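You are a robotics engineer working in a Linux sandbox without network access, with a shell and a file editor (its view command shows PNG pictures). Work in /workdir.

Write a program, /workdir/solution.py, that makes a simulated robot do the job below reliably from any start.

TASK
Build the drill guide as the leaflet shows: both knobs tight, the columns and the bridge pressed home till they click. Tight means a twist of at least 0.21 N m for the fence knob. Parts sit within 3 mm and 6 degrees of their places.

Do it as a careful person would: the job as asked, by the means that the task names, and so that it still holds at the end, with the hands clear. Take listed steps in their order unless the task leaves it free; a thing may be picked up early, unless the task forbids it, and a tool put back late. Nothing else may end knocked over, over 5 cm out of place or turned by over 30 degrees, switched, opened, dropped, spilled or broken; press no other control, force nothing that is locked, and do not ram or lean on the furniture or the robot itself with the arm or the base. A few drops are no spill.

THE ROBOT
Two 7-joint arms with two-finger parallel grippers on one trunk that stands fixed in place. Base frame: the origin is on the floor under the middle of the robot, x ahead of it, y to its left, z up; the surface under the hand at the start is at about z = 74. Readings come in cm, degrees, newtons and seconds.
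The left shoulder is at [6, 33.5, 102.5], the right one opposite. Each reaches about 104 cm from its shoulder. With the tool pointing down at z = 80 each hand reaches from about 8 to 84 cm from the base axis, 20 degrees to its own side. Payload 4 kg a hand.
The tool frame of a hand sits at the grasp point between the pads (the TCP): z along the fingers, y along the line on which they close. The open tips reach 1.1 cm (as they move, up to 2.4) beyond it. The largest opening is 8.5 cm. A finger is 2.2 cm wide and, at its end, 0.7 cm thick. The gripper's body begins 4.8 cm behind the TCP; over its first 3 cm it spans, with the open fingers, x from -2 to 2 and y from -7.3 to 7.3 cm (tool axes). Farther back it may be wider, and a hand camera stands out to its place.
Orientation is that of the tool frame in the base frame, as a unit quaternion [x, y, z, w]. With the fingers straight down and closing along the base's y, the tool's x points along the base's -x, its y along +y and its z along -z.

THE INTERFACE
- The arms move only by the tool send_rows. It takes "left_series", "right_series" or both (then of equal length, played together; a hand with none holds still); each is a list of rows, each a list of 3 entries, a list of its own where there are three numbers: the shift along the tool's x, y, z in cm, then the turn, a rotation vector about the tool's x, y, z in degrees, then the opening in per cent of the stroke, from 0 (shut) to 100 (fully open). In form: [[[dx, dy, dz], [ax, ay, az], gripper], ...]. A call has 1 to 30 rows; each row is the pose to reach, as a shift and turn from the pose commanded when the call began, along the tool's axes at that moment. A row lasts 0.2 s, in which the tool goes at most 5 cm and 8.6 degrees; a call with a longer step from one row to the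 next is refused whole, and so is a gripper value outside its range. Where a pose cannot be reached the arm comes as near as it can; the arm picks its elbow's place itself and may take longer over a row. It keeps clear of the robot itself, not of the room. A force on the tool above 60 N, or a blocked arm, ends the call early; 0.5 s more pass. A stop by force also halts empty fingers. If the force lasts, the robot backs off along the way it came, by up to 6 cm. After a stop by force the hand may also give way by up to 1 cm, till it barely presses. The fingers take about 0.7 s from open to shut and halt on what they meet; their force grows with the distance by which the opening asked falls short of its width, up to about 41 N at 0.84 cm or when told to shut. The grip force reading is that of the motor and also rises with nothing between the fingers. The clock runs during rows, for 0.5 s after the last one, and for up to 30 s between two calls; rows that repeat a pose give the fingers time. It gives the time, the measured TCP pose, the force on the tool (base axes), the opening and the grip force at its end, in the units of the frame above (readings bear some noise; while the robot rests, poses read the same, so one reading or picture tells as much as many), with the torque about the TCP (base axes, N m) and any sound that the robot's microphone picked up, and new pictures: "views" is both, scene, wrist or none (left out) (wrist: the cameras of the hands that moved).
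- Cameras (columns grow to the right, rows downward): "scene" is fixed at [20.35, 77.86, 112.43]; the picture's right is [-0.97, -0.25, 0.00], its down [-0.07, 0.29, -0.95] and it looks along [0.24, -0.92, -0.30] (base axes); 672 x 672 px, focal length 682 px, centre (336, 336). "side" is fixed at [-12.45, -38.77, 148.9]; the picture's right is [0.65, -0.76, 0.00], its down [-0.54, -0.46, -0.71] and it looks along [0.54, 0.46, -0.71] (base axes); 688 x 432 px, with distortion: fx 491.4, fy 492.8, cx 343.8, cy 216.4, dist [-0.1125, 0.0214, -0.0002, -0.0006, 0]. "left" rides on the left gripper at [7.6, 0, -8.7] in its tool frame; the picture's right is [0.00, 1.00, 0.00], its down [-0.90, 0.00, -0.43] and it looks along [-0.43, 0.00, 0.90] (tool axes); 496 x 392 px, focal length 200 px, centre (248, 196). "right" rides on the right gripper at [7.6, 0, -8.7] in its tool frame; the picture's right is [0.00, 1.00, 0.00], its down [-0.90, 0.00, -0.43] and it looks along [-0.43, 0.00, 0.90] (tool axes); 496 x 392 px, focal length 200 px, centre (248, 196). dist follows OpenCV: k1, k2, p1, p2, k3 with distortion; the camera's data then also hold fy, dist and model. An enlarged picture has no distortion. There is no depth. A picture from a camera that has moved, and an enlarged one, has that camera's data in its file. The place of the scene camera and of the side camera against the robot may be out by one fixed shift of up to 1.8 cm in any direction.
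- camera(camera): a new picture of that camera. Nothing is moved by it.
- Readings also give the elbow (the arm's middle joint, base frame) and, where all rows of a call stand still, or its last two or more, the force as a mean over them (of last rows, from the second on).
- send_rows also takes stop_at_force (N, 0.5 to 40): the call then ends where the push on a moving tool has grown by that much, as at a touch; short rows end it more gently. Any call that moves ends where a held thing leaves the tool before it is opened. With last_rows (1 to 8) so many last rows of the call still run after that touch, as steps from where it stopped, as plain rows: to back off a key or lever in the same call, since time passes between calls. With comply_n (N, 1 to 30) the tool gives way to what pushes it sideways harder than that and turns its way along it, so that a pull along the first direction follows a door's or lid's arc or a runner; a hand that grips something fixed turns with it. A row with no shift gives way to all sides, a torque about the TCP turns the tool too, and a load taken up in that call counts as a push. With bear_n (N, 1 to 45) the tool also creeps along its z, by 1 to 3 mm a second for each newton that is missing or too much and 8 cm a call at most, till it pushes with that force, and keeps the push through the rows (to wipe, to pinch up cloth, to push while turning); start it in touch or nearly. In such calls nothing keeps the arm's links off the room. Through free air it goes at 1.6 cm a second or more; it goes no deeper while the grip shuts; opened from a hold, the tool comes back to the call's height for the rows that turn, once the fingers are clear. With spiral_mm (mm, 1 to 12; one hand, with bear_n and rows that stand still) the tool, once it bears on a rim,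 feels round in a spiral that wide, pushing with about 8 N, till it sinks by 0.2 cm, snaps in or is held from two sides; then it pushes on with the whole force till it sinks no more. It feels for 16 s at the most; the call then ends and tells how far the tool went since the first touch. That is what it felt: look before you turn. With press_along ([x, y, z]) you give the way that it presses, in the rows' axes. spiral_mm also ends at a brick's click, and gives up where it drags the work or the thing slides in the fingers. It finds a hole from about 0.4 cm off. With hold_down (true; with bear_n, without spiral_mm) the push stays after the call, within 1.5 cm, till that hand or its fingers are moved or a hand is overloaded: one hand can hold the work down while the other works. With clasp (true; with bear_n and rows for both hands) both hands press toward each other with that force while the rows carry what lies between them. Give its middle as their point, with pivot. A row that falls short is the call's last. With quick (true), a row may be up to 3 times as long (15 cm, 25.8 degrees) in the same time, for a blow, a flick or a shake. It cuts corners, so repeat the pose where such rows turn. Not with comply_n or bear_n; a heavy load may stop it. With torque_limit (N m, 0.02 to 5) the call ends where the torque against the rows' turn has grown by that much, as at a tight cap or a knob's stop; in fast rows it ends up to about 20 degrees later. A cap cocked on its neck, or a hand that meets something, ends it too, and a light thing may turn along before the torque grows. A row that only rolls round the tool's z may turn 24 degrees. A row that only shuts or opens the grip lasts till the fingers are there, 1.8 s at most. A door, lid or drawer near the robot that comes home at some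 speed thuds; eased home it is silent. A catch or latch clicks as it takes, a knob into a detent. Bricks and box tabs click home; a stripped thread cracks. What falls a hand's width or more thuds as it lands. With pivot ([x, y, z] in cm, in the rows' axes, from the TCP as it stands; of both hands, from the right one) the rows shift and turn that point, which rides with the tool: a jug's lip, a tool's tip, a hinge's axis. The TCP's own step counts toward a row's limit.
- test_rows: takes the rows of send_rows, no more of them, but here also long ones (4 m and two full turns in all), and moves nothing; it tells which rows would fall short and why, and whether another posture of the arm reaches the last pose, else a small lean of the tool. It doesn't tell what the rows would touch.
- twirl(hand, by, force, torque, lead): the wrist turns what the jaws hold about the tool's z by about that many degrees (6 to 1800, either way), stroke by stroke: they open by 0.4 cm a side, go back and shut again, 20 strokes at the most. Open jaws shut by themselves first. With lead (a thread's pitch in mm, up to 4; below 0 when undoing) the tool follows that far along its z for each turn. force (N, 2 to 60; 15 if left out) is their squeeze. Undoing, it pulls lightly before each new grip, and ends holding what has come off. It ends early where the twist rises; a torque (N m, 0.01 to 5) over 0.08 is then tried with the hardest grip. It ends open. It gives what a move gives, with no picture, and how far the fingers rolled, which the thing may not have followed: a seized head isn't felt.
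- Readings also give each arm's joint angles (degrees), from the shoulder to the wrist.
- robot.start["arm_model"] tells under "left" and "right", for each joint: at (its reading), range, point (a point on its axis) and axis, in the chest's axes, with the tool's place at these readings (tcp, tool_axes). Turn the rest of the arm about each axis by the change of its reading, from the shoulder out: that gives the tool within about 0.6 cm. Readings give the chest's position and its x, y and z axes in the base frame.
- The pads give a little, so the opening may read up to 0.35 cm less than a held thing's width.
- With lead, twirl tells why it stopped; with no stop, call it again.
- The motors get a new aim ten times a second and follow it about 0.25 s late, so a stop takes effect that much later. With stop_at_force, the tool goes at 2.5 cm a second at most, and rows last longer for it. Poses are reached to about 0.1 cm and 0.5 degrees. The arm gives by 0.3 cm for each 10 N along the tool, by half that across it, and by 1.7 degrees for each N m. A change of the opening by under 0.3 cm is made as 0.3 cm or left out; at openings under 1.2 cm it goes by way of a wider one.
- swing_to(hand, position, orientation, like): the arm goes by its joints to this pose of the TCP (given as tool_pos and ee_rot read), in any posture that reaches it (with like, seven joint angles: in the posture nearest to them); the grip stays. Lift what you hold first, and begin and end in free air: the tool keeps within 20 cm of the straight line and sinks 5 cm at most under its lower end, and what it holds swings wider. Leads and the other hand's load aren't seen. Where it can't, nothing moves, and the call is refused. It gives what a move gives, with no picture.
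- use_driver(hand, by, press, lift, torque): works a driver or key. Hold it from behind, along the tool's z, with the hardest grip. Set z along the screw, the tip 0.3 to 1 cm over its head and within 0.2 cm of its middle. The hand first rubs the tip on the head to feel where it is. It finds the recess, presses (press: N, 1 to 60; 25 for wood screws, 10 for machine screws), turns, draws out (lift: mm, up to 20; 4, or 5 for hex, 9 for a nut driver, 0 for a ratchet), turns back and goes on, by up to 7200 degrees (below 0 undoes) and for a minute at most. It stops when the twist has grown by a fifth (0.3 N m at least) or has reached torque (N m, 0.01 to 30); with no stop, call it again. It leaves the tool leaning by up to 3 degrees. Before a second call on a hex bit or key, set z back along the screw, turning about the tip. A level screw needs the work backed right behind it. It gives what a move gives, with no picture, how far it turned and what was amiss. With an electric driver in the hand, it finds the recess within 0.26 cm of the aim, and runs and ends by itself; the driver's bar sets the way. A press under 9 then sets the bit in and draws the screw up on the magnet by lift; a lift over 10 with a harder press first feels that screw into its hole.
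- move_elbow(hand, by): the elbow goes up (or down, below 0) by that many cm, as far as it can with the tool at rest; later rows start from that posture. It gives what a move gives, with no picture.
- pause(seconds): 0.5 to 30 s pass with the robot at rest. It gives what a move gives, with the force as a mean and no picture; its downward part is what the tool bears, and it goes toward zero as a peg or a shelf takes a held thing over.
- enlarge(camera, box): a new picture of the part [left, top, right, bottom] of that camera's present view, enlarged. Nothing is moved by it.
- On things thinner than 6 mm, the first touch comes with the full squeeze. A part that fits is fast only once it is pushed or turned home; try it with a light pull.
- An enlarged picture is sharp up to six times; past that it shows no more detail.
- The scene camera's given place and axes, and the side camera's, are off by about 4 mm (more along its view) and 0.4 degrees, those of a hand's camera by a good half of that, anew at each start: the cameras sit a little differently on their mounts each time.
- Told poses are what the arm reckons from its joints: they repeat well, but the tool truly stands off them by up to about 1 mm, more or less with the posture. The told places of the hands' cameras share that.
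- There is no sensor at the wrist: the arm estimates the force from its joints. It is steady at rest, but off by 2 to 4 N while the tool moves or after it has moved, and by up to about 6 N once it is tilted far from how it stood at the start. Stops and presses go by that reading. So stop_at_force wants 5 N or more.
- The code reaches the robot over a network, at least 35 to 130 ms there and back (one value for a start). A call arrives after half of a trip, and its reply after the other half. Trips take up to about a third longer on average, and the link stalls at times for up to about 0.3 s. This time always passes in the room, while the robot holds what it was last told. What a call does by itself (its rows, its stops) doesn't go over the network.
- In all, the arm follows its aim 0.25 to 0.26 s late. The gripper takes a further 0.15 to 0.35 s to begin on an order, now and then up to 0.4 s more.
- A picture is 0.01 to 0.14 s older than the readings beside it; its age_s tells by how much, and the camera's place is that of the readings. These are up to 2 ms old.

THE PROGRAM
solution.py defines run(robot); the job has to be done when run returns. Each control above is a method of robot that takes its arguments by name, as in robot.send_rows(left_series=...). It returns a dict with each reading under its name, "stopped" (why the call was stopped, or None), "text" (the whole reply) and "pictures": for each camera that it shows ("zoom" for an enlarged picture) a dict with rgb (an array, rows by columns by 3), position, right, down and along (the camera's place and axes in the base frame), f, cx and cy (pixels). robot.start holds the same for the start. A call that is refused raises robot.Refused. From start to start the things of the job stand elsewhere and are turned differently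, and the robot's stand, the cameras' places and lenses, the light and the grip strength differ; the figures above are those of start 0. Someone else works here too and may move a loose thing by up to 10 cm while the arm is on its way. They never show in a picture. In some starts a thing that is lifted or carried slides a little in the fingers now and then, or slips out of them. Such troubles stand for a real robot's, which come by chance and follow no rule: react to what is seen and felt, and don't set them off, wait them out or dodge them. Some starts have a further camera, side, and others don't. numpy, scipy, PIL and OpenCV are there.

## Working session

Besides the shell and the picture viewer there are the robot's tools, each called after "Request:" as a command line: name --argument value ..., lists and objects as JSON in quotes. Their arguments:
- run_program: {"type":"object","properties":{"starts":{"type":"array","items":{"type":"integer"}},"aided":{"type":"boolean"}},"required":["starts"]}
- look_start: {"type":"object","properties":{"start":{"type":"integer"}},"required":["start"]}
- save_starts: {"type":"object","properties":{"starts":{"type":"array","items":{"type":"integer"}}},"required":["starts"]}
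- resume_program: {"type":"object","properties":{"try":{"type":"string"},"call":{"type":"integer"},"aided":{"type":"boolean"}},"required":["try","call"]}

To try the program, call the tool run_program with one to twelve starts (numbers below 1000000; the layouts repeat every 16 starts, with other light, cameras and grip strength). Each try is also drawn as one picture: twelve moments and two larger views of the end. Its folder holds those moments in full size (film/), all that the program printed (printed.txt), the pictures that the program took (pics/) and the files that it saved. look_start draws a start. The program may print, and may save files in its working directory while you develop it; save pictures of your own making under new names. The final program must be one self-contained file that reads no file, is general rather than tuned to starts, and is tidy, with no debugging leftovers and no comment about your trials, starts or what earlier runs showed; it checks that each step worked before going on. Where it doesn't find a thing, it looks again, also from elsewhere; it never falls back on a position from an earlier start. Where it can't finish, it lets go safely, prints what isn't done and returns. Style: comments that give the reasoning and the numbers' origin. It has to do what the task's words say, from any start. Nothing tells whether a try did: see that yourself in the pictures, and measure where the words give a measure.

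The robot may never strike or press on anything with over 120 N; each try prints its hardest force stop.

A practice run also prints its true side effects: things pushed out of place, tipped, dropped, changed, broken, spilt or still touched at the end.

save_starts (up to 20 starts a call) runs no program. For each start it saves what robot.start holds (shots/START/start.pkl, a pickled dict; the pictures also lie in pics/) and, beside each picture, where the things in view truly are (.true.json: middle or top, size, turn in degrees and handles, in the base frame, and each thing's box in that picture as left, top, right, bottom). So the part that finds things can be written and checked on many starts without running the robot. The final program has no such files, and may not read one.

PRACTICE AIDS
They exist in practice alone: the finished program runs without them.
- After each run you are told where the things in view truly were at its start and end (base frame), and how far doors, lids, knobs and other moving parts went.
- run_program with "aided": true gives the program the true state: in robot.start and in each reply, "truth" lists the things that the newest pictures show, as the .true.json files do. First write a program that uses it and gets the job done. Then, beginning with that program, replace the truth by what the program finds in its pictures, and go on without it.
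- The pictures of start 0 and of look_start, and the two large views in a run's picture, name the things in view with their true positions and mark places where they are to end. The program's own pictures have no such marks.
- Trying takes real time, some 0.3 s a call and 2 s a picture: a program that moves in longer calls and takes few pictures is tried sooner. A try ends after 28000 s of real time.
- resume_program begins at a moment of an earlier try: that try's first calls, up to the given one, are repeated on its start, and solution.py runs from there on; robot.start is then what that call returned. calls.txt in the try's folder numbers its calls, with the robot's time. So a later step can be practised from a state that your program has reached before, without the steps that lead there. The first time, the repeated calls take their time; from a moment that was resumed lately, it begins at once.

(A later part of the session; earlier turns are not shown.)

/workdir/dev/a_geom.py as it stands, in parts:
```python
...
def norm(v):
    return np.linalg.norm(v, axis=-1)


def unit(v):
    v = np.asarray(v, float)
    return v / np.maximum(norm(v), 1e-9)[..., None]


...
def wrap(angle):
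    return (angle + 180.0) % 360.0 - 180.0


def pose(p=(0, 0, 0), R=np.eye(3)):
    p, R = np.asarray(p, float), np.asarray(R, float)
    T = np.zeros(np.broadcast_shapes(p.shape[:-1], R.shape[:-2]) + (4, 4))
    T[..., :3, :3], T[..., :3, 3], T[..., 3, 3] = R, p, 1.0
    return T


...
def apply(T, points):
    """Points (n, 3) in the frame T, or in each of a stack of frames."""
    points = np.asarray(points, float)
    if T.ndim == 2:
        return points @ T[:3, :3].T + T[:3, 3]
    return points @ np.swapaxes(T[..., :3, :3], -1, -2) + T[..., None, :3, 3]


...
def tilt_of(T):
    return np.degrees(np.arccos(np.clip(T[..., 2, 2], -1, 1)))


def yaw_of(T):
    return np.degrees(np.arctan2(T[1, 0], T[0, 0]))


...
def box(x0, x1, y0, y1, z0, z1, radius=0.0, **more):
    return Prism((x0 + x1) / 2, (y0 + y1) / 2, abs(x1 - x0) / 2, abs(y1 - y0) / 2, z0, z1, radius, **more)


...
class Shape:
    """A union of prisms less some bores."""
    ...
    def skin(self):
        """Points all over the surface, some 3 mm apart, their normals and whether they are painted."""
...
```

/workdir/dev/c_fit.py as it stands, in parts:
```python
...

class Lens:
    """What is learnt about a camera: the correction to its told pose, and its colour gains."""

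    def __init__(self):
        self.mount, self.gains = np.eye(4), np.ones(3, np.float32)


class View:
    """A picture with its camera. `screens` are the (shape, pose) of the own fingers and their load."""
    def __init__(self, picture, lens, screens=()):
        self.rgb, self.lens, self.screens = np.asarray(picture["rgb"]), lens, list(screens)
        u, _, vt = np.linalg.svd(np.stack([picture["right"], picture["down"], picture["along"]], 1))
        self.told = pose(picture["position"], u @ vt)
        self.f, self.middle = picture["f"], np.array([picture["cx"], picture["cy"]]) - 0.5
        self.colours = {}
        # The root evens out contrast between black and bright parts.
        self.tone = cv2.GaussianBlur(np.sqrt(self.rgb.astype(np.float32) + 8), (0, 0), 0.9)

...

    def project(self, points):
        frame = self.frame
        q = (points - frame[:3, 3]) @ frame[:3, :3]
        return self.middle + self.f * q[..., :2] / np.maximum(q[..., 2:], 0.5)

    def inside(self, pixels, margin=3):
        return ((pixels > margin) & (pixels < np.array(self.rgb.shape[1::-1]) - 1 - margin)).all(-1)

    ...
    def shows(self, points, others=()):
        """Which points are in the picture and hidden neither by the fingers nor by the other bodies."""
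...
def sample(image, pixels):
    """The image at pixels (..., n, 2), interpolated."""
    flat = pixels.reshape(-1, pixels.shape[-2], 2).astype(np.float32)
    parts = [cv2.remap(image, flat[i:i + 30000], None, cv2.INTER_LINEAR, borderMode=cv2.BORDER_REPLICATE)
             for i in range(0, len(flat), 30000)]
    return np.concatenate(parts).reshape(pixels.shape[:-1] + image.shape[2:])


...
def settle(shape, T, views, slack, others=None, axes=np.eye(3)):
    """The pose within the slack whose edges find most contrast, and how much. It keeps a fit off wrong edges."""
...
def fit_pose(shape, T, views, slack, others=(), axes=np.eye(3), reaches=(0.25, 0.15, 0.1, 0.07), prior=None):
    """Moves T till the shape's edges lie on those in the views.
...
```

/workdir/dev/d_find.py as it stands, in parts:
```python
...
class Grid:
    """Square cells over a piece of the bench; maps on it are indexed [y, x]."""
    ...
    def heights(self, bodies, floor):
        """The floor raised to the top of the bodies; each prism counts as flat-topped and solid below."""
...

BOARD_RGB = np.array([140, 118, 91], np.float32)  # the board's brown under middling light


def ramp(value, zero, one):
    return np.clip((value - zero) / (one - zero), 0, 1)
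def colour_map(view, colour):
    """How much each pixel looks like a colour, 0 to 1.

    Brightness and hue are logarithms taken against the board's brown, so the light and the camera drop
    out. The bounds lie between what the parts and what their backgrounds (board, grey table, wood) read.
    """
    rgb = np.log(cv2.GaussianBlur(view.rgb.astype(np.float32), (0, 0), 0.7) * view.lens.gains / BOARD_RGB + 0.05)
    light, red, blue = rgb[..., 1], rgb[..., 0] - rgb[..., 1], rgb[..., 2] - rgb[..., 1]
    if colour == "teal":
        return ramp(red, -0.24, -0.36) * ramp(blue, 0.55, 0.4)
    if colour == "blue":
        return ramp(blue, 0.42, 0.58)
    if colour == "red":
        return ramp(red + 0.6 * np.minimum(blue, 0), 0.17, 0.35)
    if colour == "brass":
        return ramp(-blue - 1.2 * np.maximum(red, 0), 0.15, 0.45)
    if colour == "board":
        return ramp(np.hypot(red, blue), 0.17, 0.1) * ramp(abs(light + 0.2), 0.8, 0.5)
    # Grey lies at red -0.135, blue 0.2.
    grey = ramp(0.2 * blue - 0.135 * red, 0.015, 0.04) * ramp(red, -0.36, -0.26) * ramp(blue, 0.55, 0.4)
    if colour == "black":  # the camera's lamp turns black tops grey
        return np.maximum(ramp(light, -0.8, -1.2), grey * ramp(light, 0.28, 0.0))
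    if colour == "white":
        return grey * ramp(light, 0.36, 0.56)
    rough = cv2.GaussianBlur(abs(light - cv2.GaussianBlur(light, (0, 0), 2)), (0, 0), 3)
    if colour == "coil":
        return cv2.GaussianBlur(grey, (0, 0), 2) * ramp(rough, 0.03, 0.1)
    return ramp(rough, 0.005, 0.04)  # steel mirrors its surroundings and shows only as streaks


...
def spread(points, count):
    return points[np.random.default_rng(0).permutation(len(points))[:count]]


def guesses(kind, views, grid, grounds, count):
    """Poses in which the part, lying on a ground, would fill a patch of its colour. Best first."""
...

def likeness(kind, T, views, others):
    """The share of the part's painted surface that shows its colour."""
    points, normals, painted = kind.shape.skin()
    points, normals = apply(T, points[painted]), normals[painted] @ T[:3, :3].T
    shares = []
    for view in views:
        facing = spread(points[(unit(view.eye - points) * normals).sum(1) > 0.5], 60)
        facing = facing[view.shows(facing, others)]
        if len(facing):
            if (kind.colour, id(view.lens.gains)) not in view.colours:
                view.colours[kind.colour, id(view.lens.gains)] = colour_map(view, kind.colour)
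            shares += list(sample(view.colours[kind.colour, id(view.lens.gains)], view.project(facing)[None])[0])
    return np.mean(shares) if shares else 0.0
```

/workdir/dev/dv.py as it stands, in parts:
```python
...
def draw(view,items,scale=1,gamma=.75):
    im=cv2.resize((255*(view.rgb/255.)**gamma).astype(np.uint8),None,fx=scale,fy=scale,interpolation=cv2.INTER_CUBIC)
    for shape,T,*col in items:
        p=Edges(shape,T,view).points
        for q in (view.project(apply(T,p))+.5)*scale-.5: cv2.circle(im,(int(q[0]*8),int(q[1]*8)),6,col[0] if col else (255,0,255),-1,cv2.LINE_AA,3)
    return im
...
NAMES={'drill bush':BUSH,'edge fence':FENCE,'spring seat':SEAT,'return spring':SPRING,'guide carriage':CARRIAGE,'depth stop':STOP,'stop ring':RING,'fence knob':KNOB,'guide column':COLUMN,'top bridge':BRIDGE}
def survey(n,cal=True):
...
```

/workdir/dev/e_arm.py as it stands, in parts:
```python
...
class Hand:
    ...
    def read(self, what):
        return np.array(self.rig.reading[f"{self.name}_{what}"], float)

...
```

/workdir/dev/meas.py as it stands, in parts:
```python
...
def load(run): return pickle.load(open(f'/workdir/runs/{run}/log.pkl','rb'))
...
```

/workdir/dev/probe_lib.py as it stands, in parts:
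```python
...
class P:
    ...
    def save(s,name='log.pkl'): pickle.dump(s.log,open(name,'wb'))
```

```bash
cd /workdir/dev; python - <<'EOF'
s=open('d_find.py').read()
s=s[:s.index('def likeness(')]
s+='''def likeness(kind, T, views, others):
    """The share of the part's painted surface that shows its colour."""
    points, normals, painted = kind.shape.skin()
    points, normals = apply(T, points[painted]), normals[painted] @ T[:3, :3].T
    shares = []
    for view in views:
        facing = spread(points[(unit(view.eye - points) * normals).sum(1) > 0.5], 60)
        facing = facing[view.shows(facing, others)]
        if len(facing):
            shares += list(sample(colour_map(view, kind.colour), view.project(facing)[None])[0])
    return np.mean(shares) if shares else 0.0


def refit(kind, T, views, others, shift=0.5, rise=0.3, turn=14.0):
    """Fits a part from a guess. Gives its pose and a score, 0 to 1, from both edges and colour."""
    turn = min(turn, np.degrees(1.2 * shift / kind.radius))
    slack = (shift, shift, rise, turn, turn, turn)
    T, _ = settle(kind.shape, T, views, slack, others)
    T, support = fit_pose(kind.shape, T, views, slack, others)
    return T, support * np.sqrt(likeness(kind, T, views, others))
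'''
s=s.replace('''    rgb = np.log(cv2.GaussianBlur(view.rgb.astype(np.float32), (0, 0), 0.7) * view.lens.gains / BOARD_RGB + 0.05)
    light, red, blue = rgb[..., 1], rgb[..., 0] - rgb[..., 1], rgb[..., 2] - rgb[..., 1]
''','''    light, red, blue = view.hues()
''')
s=s.replace('''BOARD_RGB = np.array([140, 118, 91], np.float32)  # the board's brown under middling light


''','')
open('d_find.py','w').write(s)
s=open('c_fit.py').read()
s=s.replace('''class Lens:''','''BOARD_RGB = np.array([140, 118, 91], np.float32)  # the board's brown under middling light


class Lens:''')
s=s.replace('''        self.colours = {}
''','''        self.logs = np.log(cv2.GaussianBlur(self.rgb.astype(np.float32), (0, 0), 0.7) / BOARD_RGB + 0.05)
''')
s=s.replace('''    def project(self, points):''','''    def hues(self):
        """Brightness, redness and blueness: logarithms against the board's brown, so light and camera drop out."""
        red, green, blue = np.moveaxis(self.logs + np.log(self.lens.gains), -1, 0)
        return green, red - green, blue - green

    def project(self, points):''')
open('c_fit.py','w').write(s)
EOF
cat > t5.py <<'EOF'
from dv import *
def truth_err(kind,T,d):
    best=None
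    for t in d['truth']:
        if NAMES.get(t['name']) is kind:
            pts=kind.shape.skin()[0]; c=apply(T,(pts.min(0)+pts.max(0))/2)
            e=c-np.array(t['centre'])
            if best is None or norm(e)<norm(best[0]): best=(e,t)
    if best is None: return 'no truth'
    e,t=best
    return ('OK ' if norm(e)<.6 else '-- ')+'%s tilt %3.0f/%3d'%(e,tilt_of(T),t['tilt'])+('' if kind.round else ' yaw %4.0f/%4.0f'%(yaw_of(T),wrap(t['yaw']+90)))
for n in map(int,sys.argv[2:]):
    d,V,T=survey(n); B=d['B']; views=V['survey']
    G=Grid(B+[-26,-36,0],B+[34,40,0],.3); GG=Grid(B+[-30,-55,0],B+[45,60,0],.15)
    fixed=[(BOARD,pose(B)),(FIXTURES,pose(B)),(BASE.shape,T)]
    grounds=(GG,[GG.heights(fixed[:1],74.),GG.heights(fixed,74.)])
    for kind in NAMES.values():
        if kind is COLUMN or (sys.argv[1]!='all' and sys.argv[1] not in kind.name): continue
        t0=time.time(); gs=guesses(kind,views,G,grounds,12); t1=time.time()
        R=[refit(kind,g,views,fixed[1:])+(i,) for i,g in enumerate(gs)]
        print(n,kind.name,'%.1f %.1f s'%(t1-t0,time.time()-t1))
        for P,s,i in sorted(R,key=lambda r:-r[1])[:4]: print('     %.2f #%d'%(s,i),truth_err(kind,P,d))
EOF
python t5.py all 16
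```

```text
16 bush 0.4 0.9 s
     0.57 #7 OK [ 0.04 -0.05  0.01] tilt   1/  0
     0.56 #5 OK [ 0.04 -0.01 -0.01] tilt   2/  0
     0.53 #2 OK [-0.02 -0.05 -0.  ] tilt   3/  0
     0.30 #11 OK [0.01 0.03 0.3 ] tilt 169/  0
16 fence 15.4 1.1 s
     0.39 #3 OK [0.   0.08 0.05] tilt   9/  4 yaw   -9/ 171
     0.38 #6 -- [ 0.13 -0.08  0.93] tilt 175/  4 yaw   -9/ 171
     0.37 #0 OK [-0.12  0.16  0.45] tilt  20/  4 yaw   -9/ 171
     0.35 #11 -- [47.02 42.   -1.15] tilt 178/  4 yaw    3/ 171
16 spring seat 2.0 0.6 s
     0.47 #0 -- [ -9.13 -17.03   0.86] tilt  43/  0
     0.42 #10 -- [ -9.   -17.16   0.77] tilt  52/  0
     0.42 #3 -- [ -9.09 -17.1    0.84] tilt  34/  0
     0.41 #9 -- [ -9.06 -17.02   0.79] tilt  53/  0
16 spring 2.3 0.8 s
     0.57 #1 OK [ 0.05 -0.02 -0.15] tilt   1/  0
     0.51 #4 OK [ 0.07 -0.04 -0.12] tilt   1/  0
     0.37 #8 -- [0.01 0.06 1.77] tilt   4/  0
     0.28 #2 -- [20.8  12.18 -3.36] tilt  96/  0
16 carriage 11.7 2.3 s
     0.42 #0 OK [ 0.21  0.12 -0.24] tilt   3/  0 yaw  -42/ -42
     0.39 #3 -- [ 1.4  -1.15 -0.25] tilt   1/  0 yaw  138/ -42
     0.21 #4 OK [ 0.15 -0.1  -0.36] tilt   3/  0 yaw  -27/ -42
     0.17 #2 -- [-0.5   0.29  1.44] tilt  79/  0 yaw  -27/ -42
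16 depth stop 0.5 0.6 s
     0.54 #2 OK [-0.12 -0.03 -0.37] tilt   0/  0
     0.30 #5 -- [ 2.02 43.27 -0.01] tilt 176/  0
     0.28 #6 -- [13.13 -9.91 -1.12] tilt   4/  0
     0.27 #0 -- [ 2.21 -0.2   1.85] tilt  91/  0
16 stop ring 0.2 0.5 s
     0.57 #0 OK [ 0.03 -0.27 -0.18] tilt  62/ 41
     0.52 #3 OK [ 0.04 -0.04 -0.04] tilt  45/ 41
     0.52 #4 -- [-0.21 -0.55  0.41] tilt  63/ 41
     0.45 #6 OK [-0.02 -0.08  0.16] tilt  48/ 41
16 knob 3.3 0.5 s
     0.50 #7 -- [-5.11  5.7  -0.93] tilt 121/  0
     0.46 #0 -- [ 0.35 -0.1   0.72] tilt 140/  0
     0.46 #4 -- [-5.08 -4.41 -0.82] tilt 121/  0
     0.46 #11 OK [-0.19 -0.27  0.37] tilt  94/  0
16 bridge 9.4 1.8 s
     0.52 #0 OK [ 0.01 -0.01 -0.25] tilt   3/  0 yaw   -0/   0
     0.52 #1 OK [ 0.01 -0.01 -0.25] tilt   3/  0 yaw   -0/   0
     0.46 #7 OK [ 0.03  0.   -0.29] tilt 177/  0 yaw    0/   0
     0.46 #4 OK [ 0.01 -0.01 -0.24] tilt 177/  0 yaw   -0/   0
```

```bash
cd /workdir/dev; cat > t6.py <<'EOF'
from dv import *
ims=[]
for n in map(int,sys.argv[1:]):
    d,V,T=survey(n); B=d['B']; G=Grid(B+[-28,-50,0],B+[45,60,0],.25)
    P=G.points()+[0,0,74]
    S=[]
    for v in V['survey']:
        px=v.project(P); ok=v.inside(px)
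        S.append(np.where(ok[...,None],sample(v.rgb*v.lens.gains,px),np.nan))
    import warnings; warnings.simplefilter('ignore')
    im=np.nan_to_num(np.nanmedian(S,0))
    ims.append(np.clip(im,0,255).astype(np.uint8).transpose(1,0,2)[::-1,::-1])
save('../m1.png',ims,4)
EOF
python t6.py 16 17 18 19 20 21 22 23 24 25 26 27 28 30 31
```

```text
(no output)
```

View /workdir/m1.png

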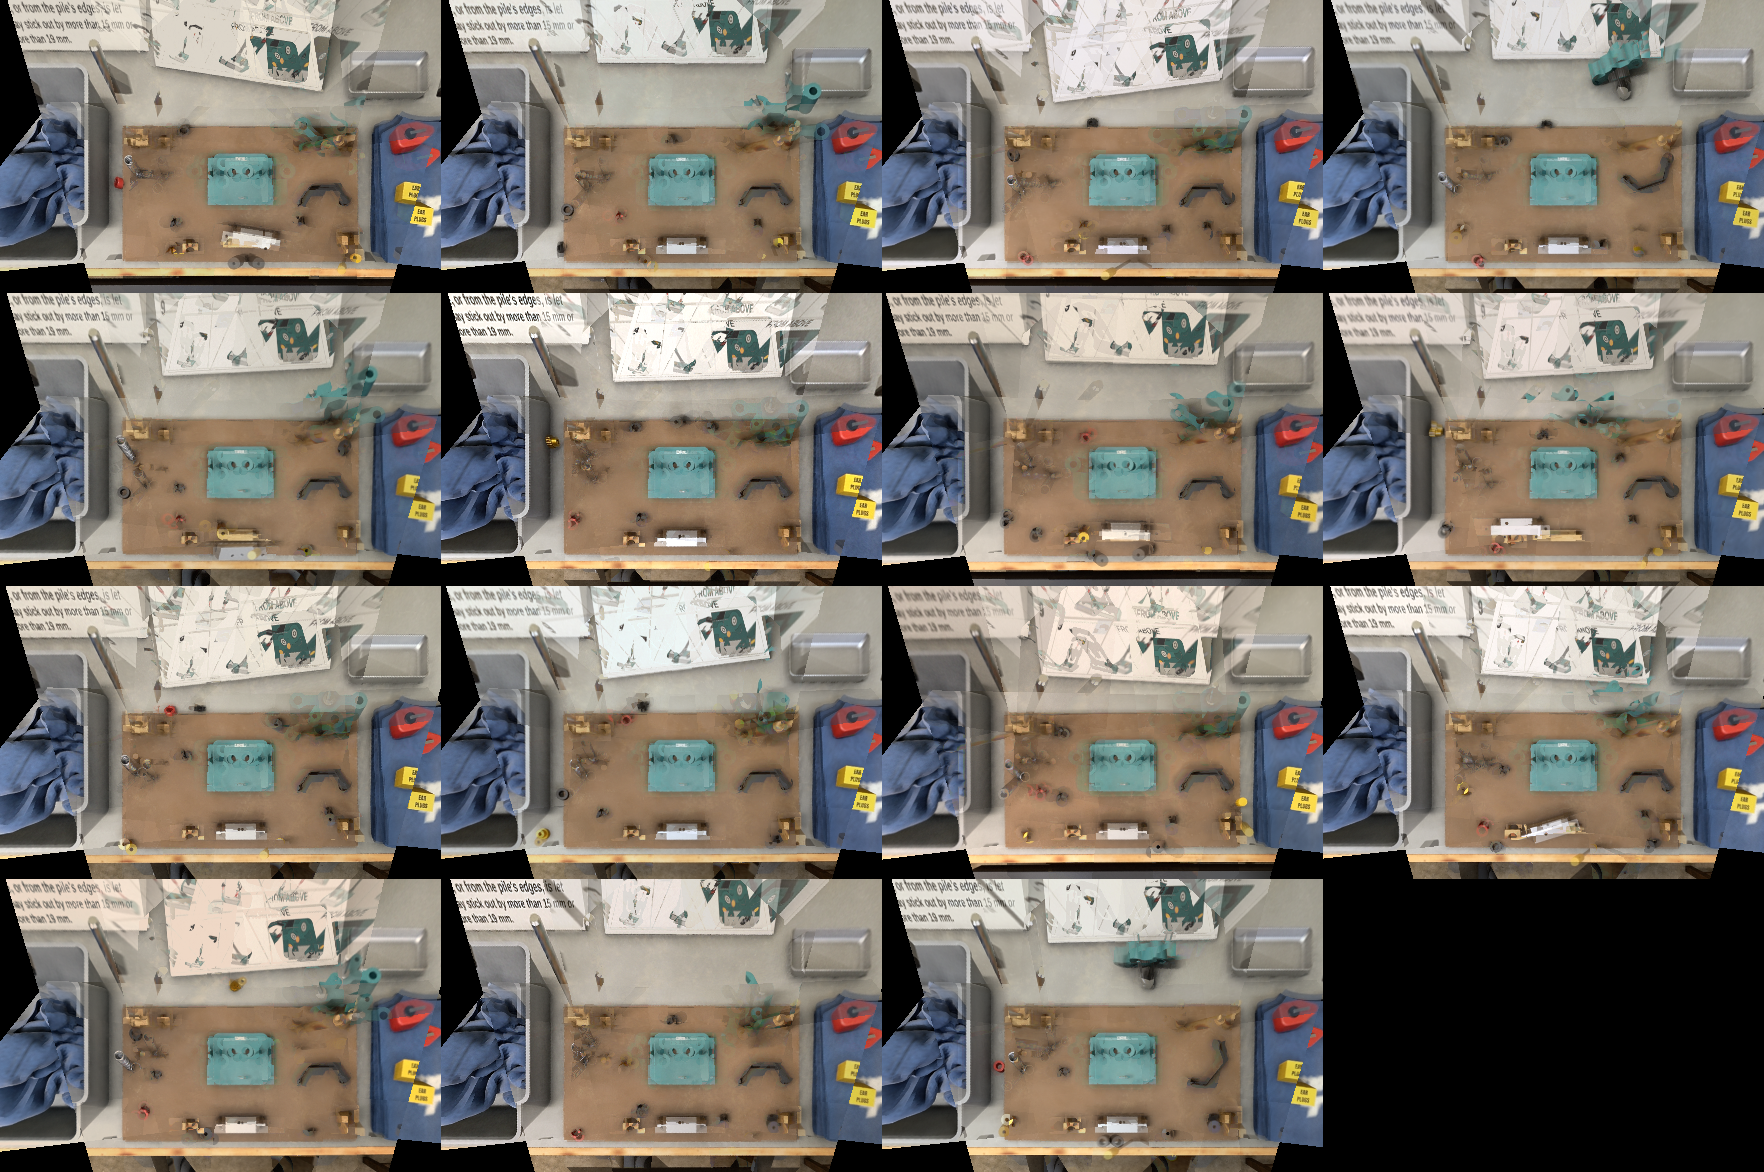

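```bash
cd /workdir/dev; cat > t7.py <<'EOF'
from dv import *
d,V,T=survey(26); B=d['B']
TUB=Shape([box(-15,15,-11.5,11.5,0,8.5,2.0)],[box(-14.3,14.3,-10.8,10.8,0.5,8.5,1.5)],step=.5)
ims=[draw(v,[(TUB,pose(B+[3,44,-1.2]))],1) for v in V['survey'] if v.inside(v.project(B+[3,33,7]))]
p=pickle.load(open('../shots/10/start.pkl','rb'))['pictures']
print(list(p))
for k in p: ims.append(cv2.resize(draw(View(p[k],Lens()),[(TUB,pose(B+[3,44,-1.2]))],1),(496,392)))
save('../m1.png',ims,3)
EOF
python t7.py
```

```text
['scene', 'right', 'left', 'side']
```

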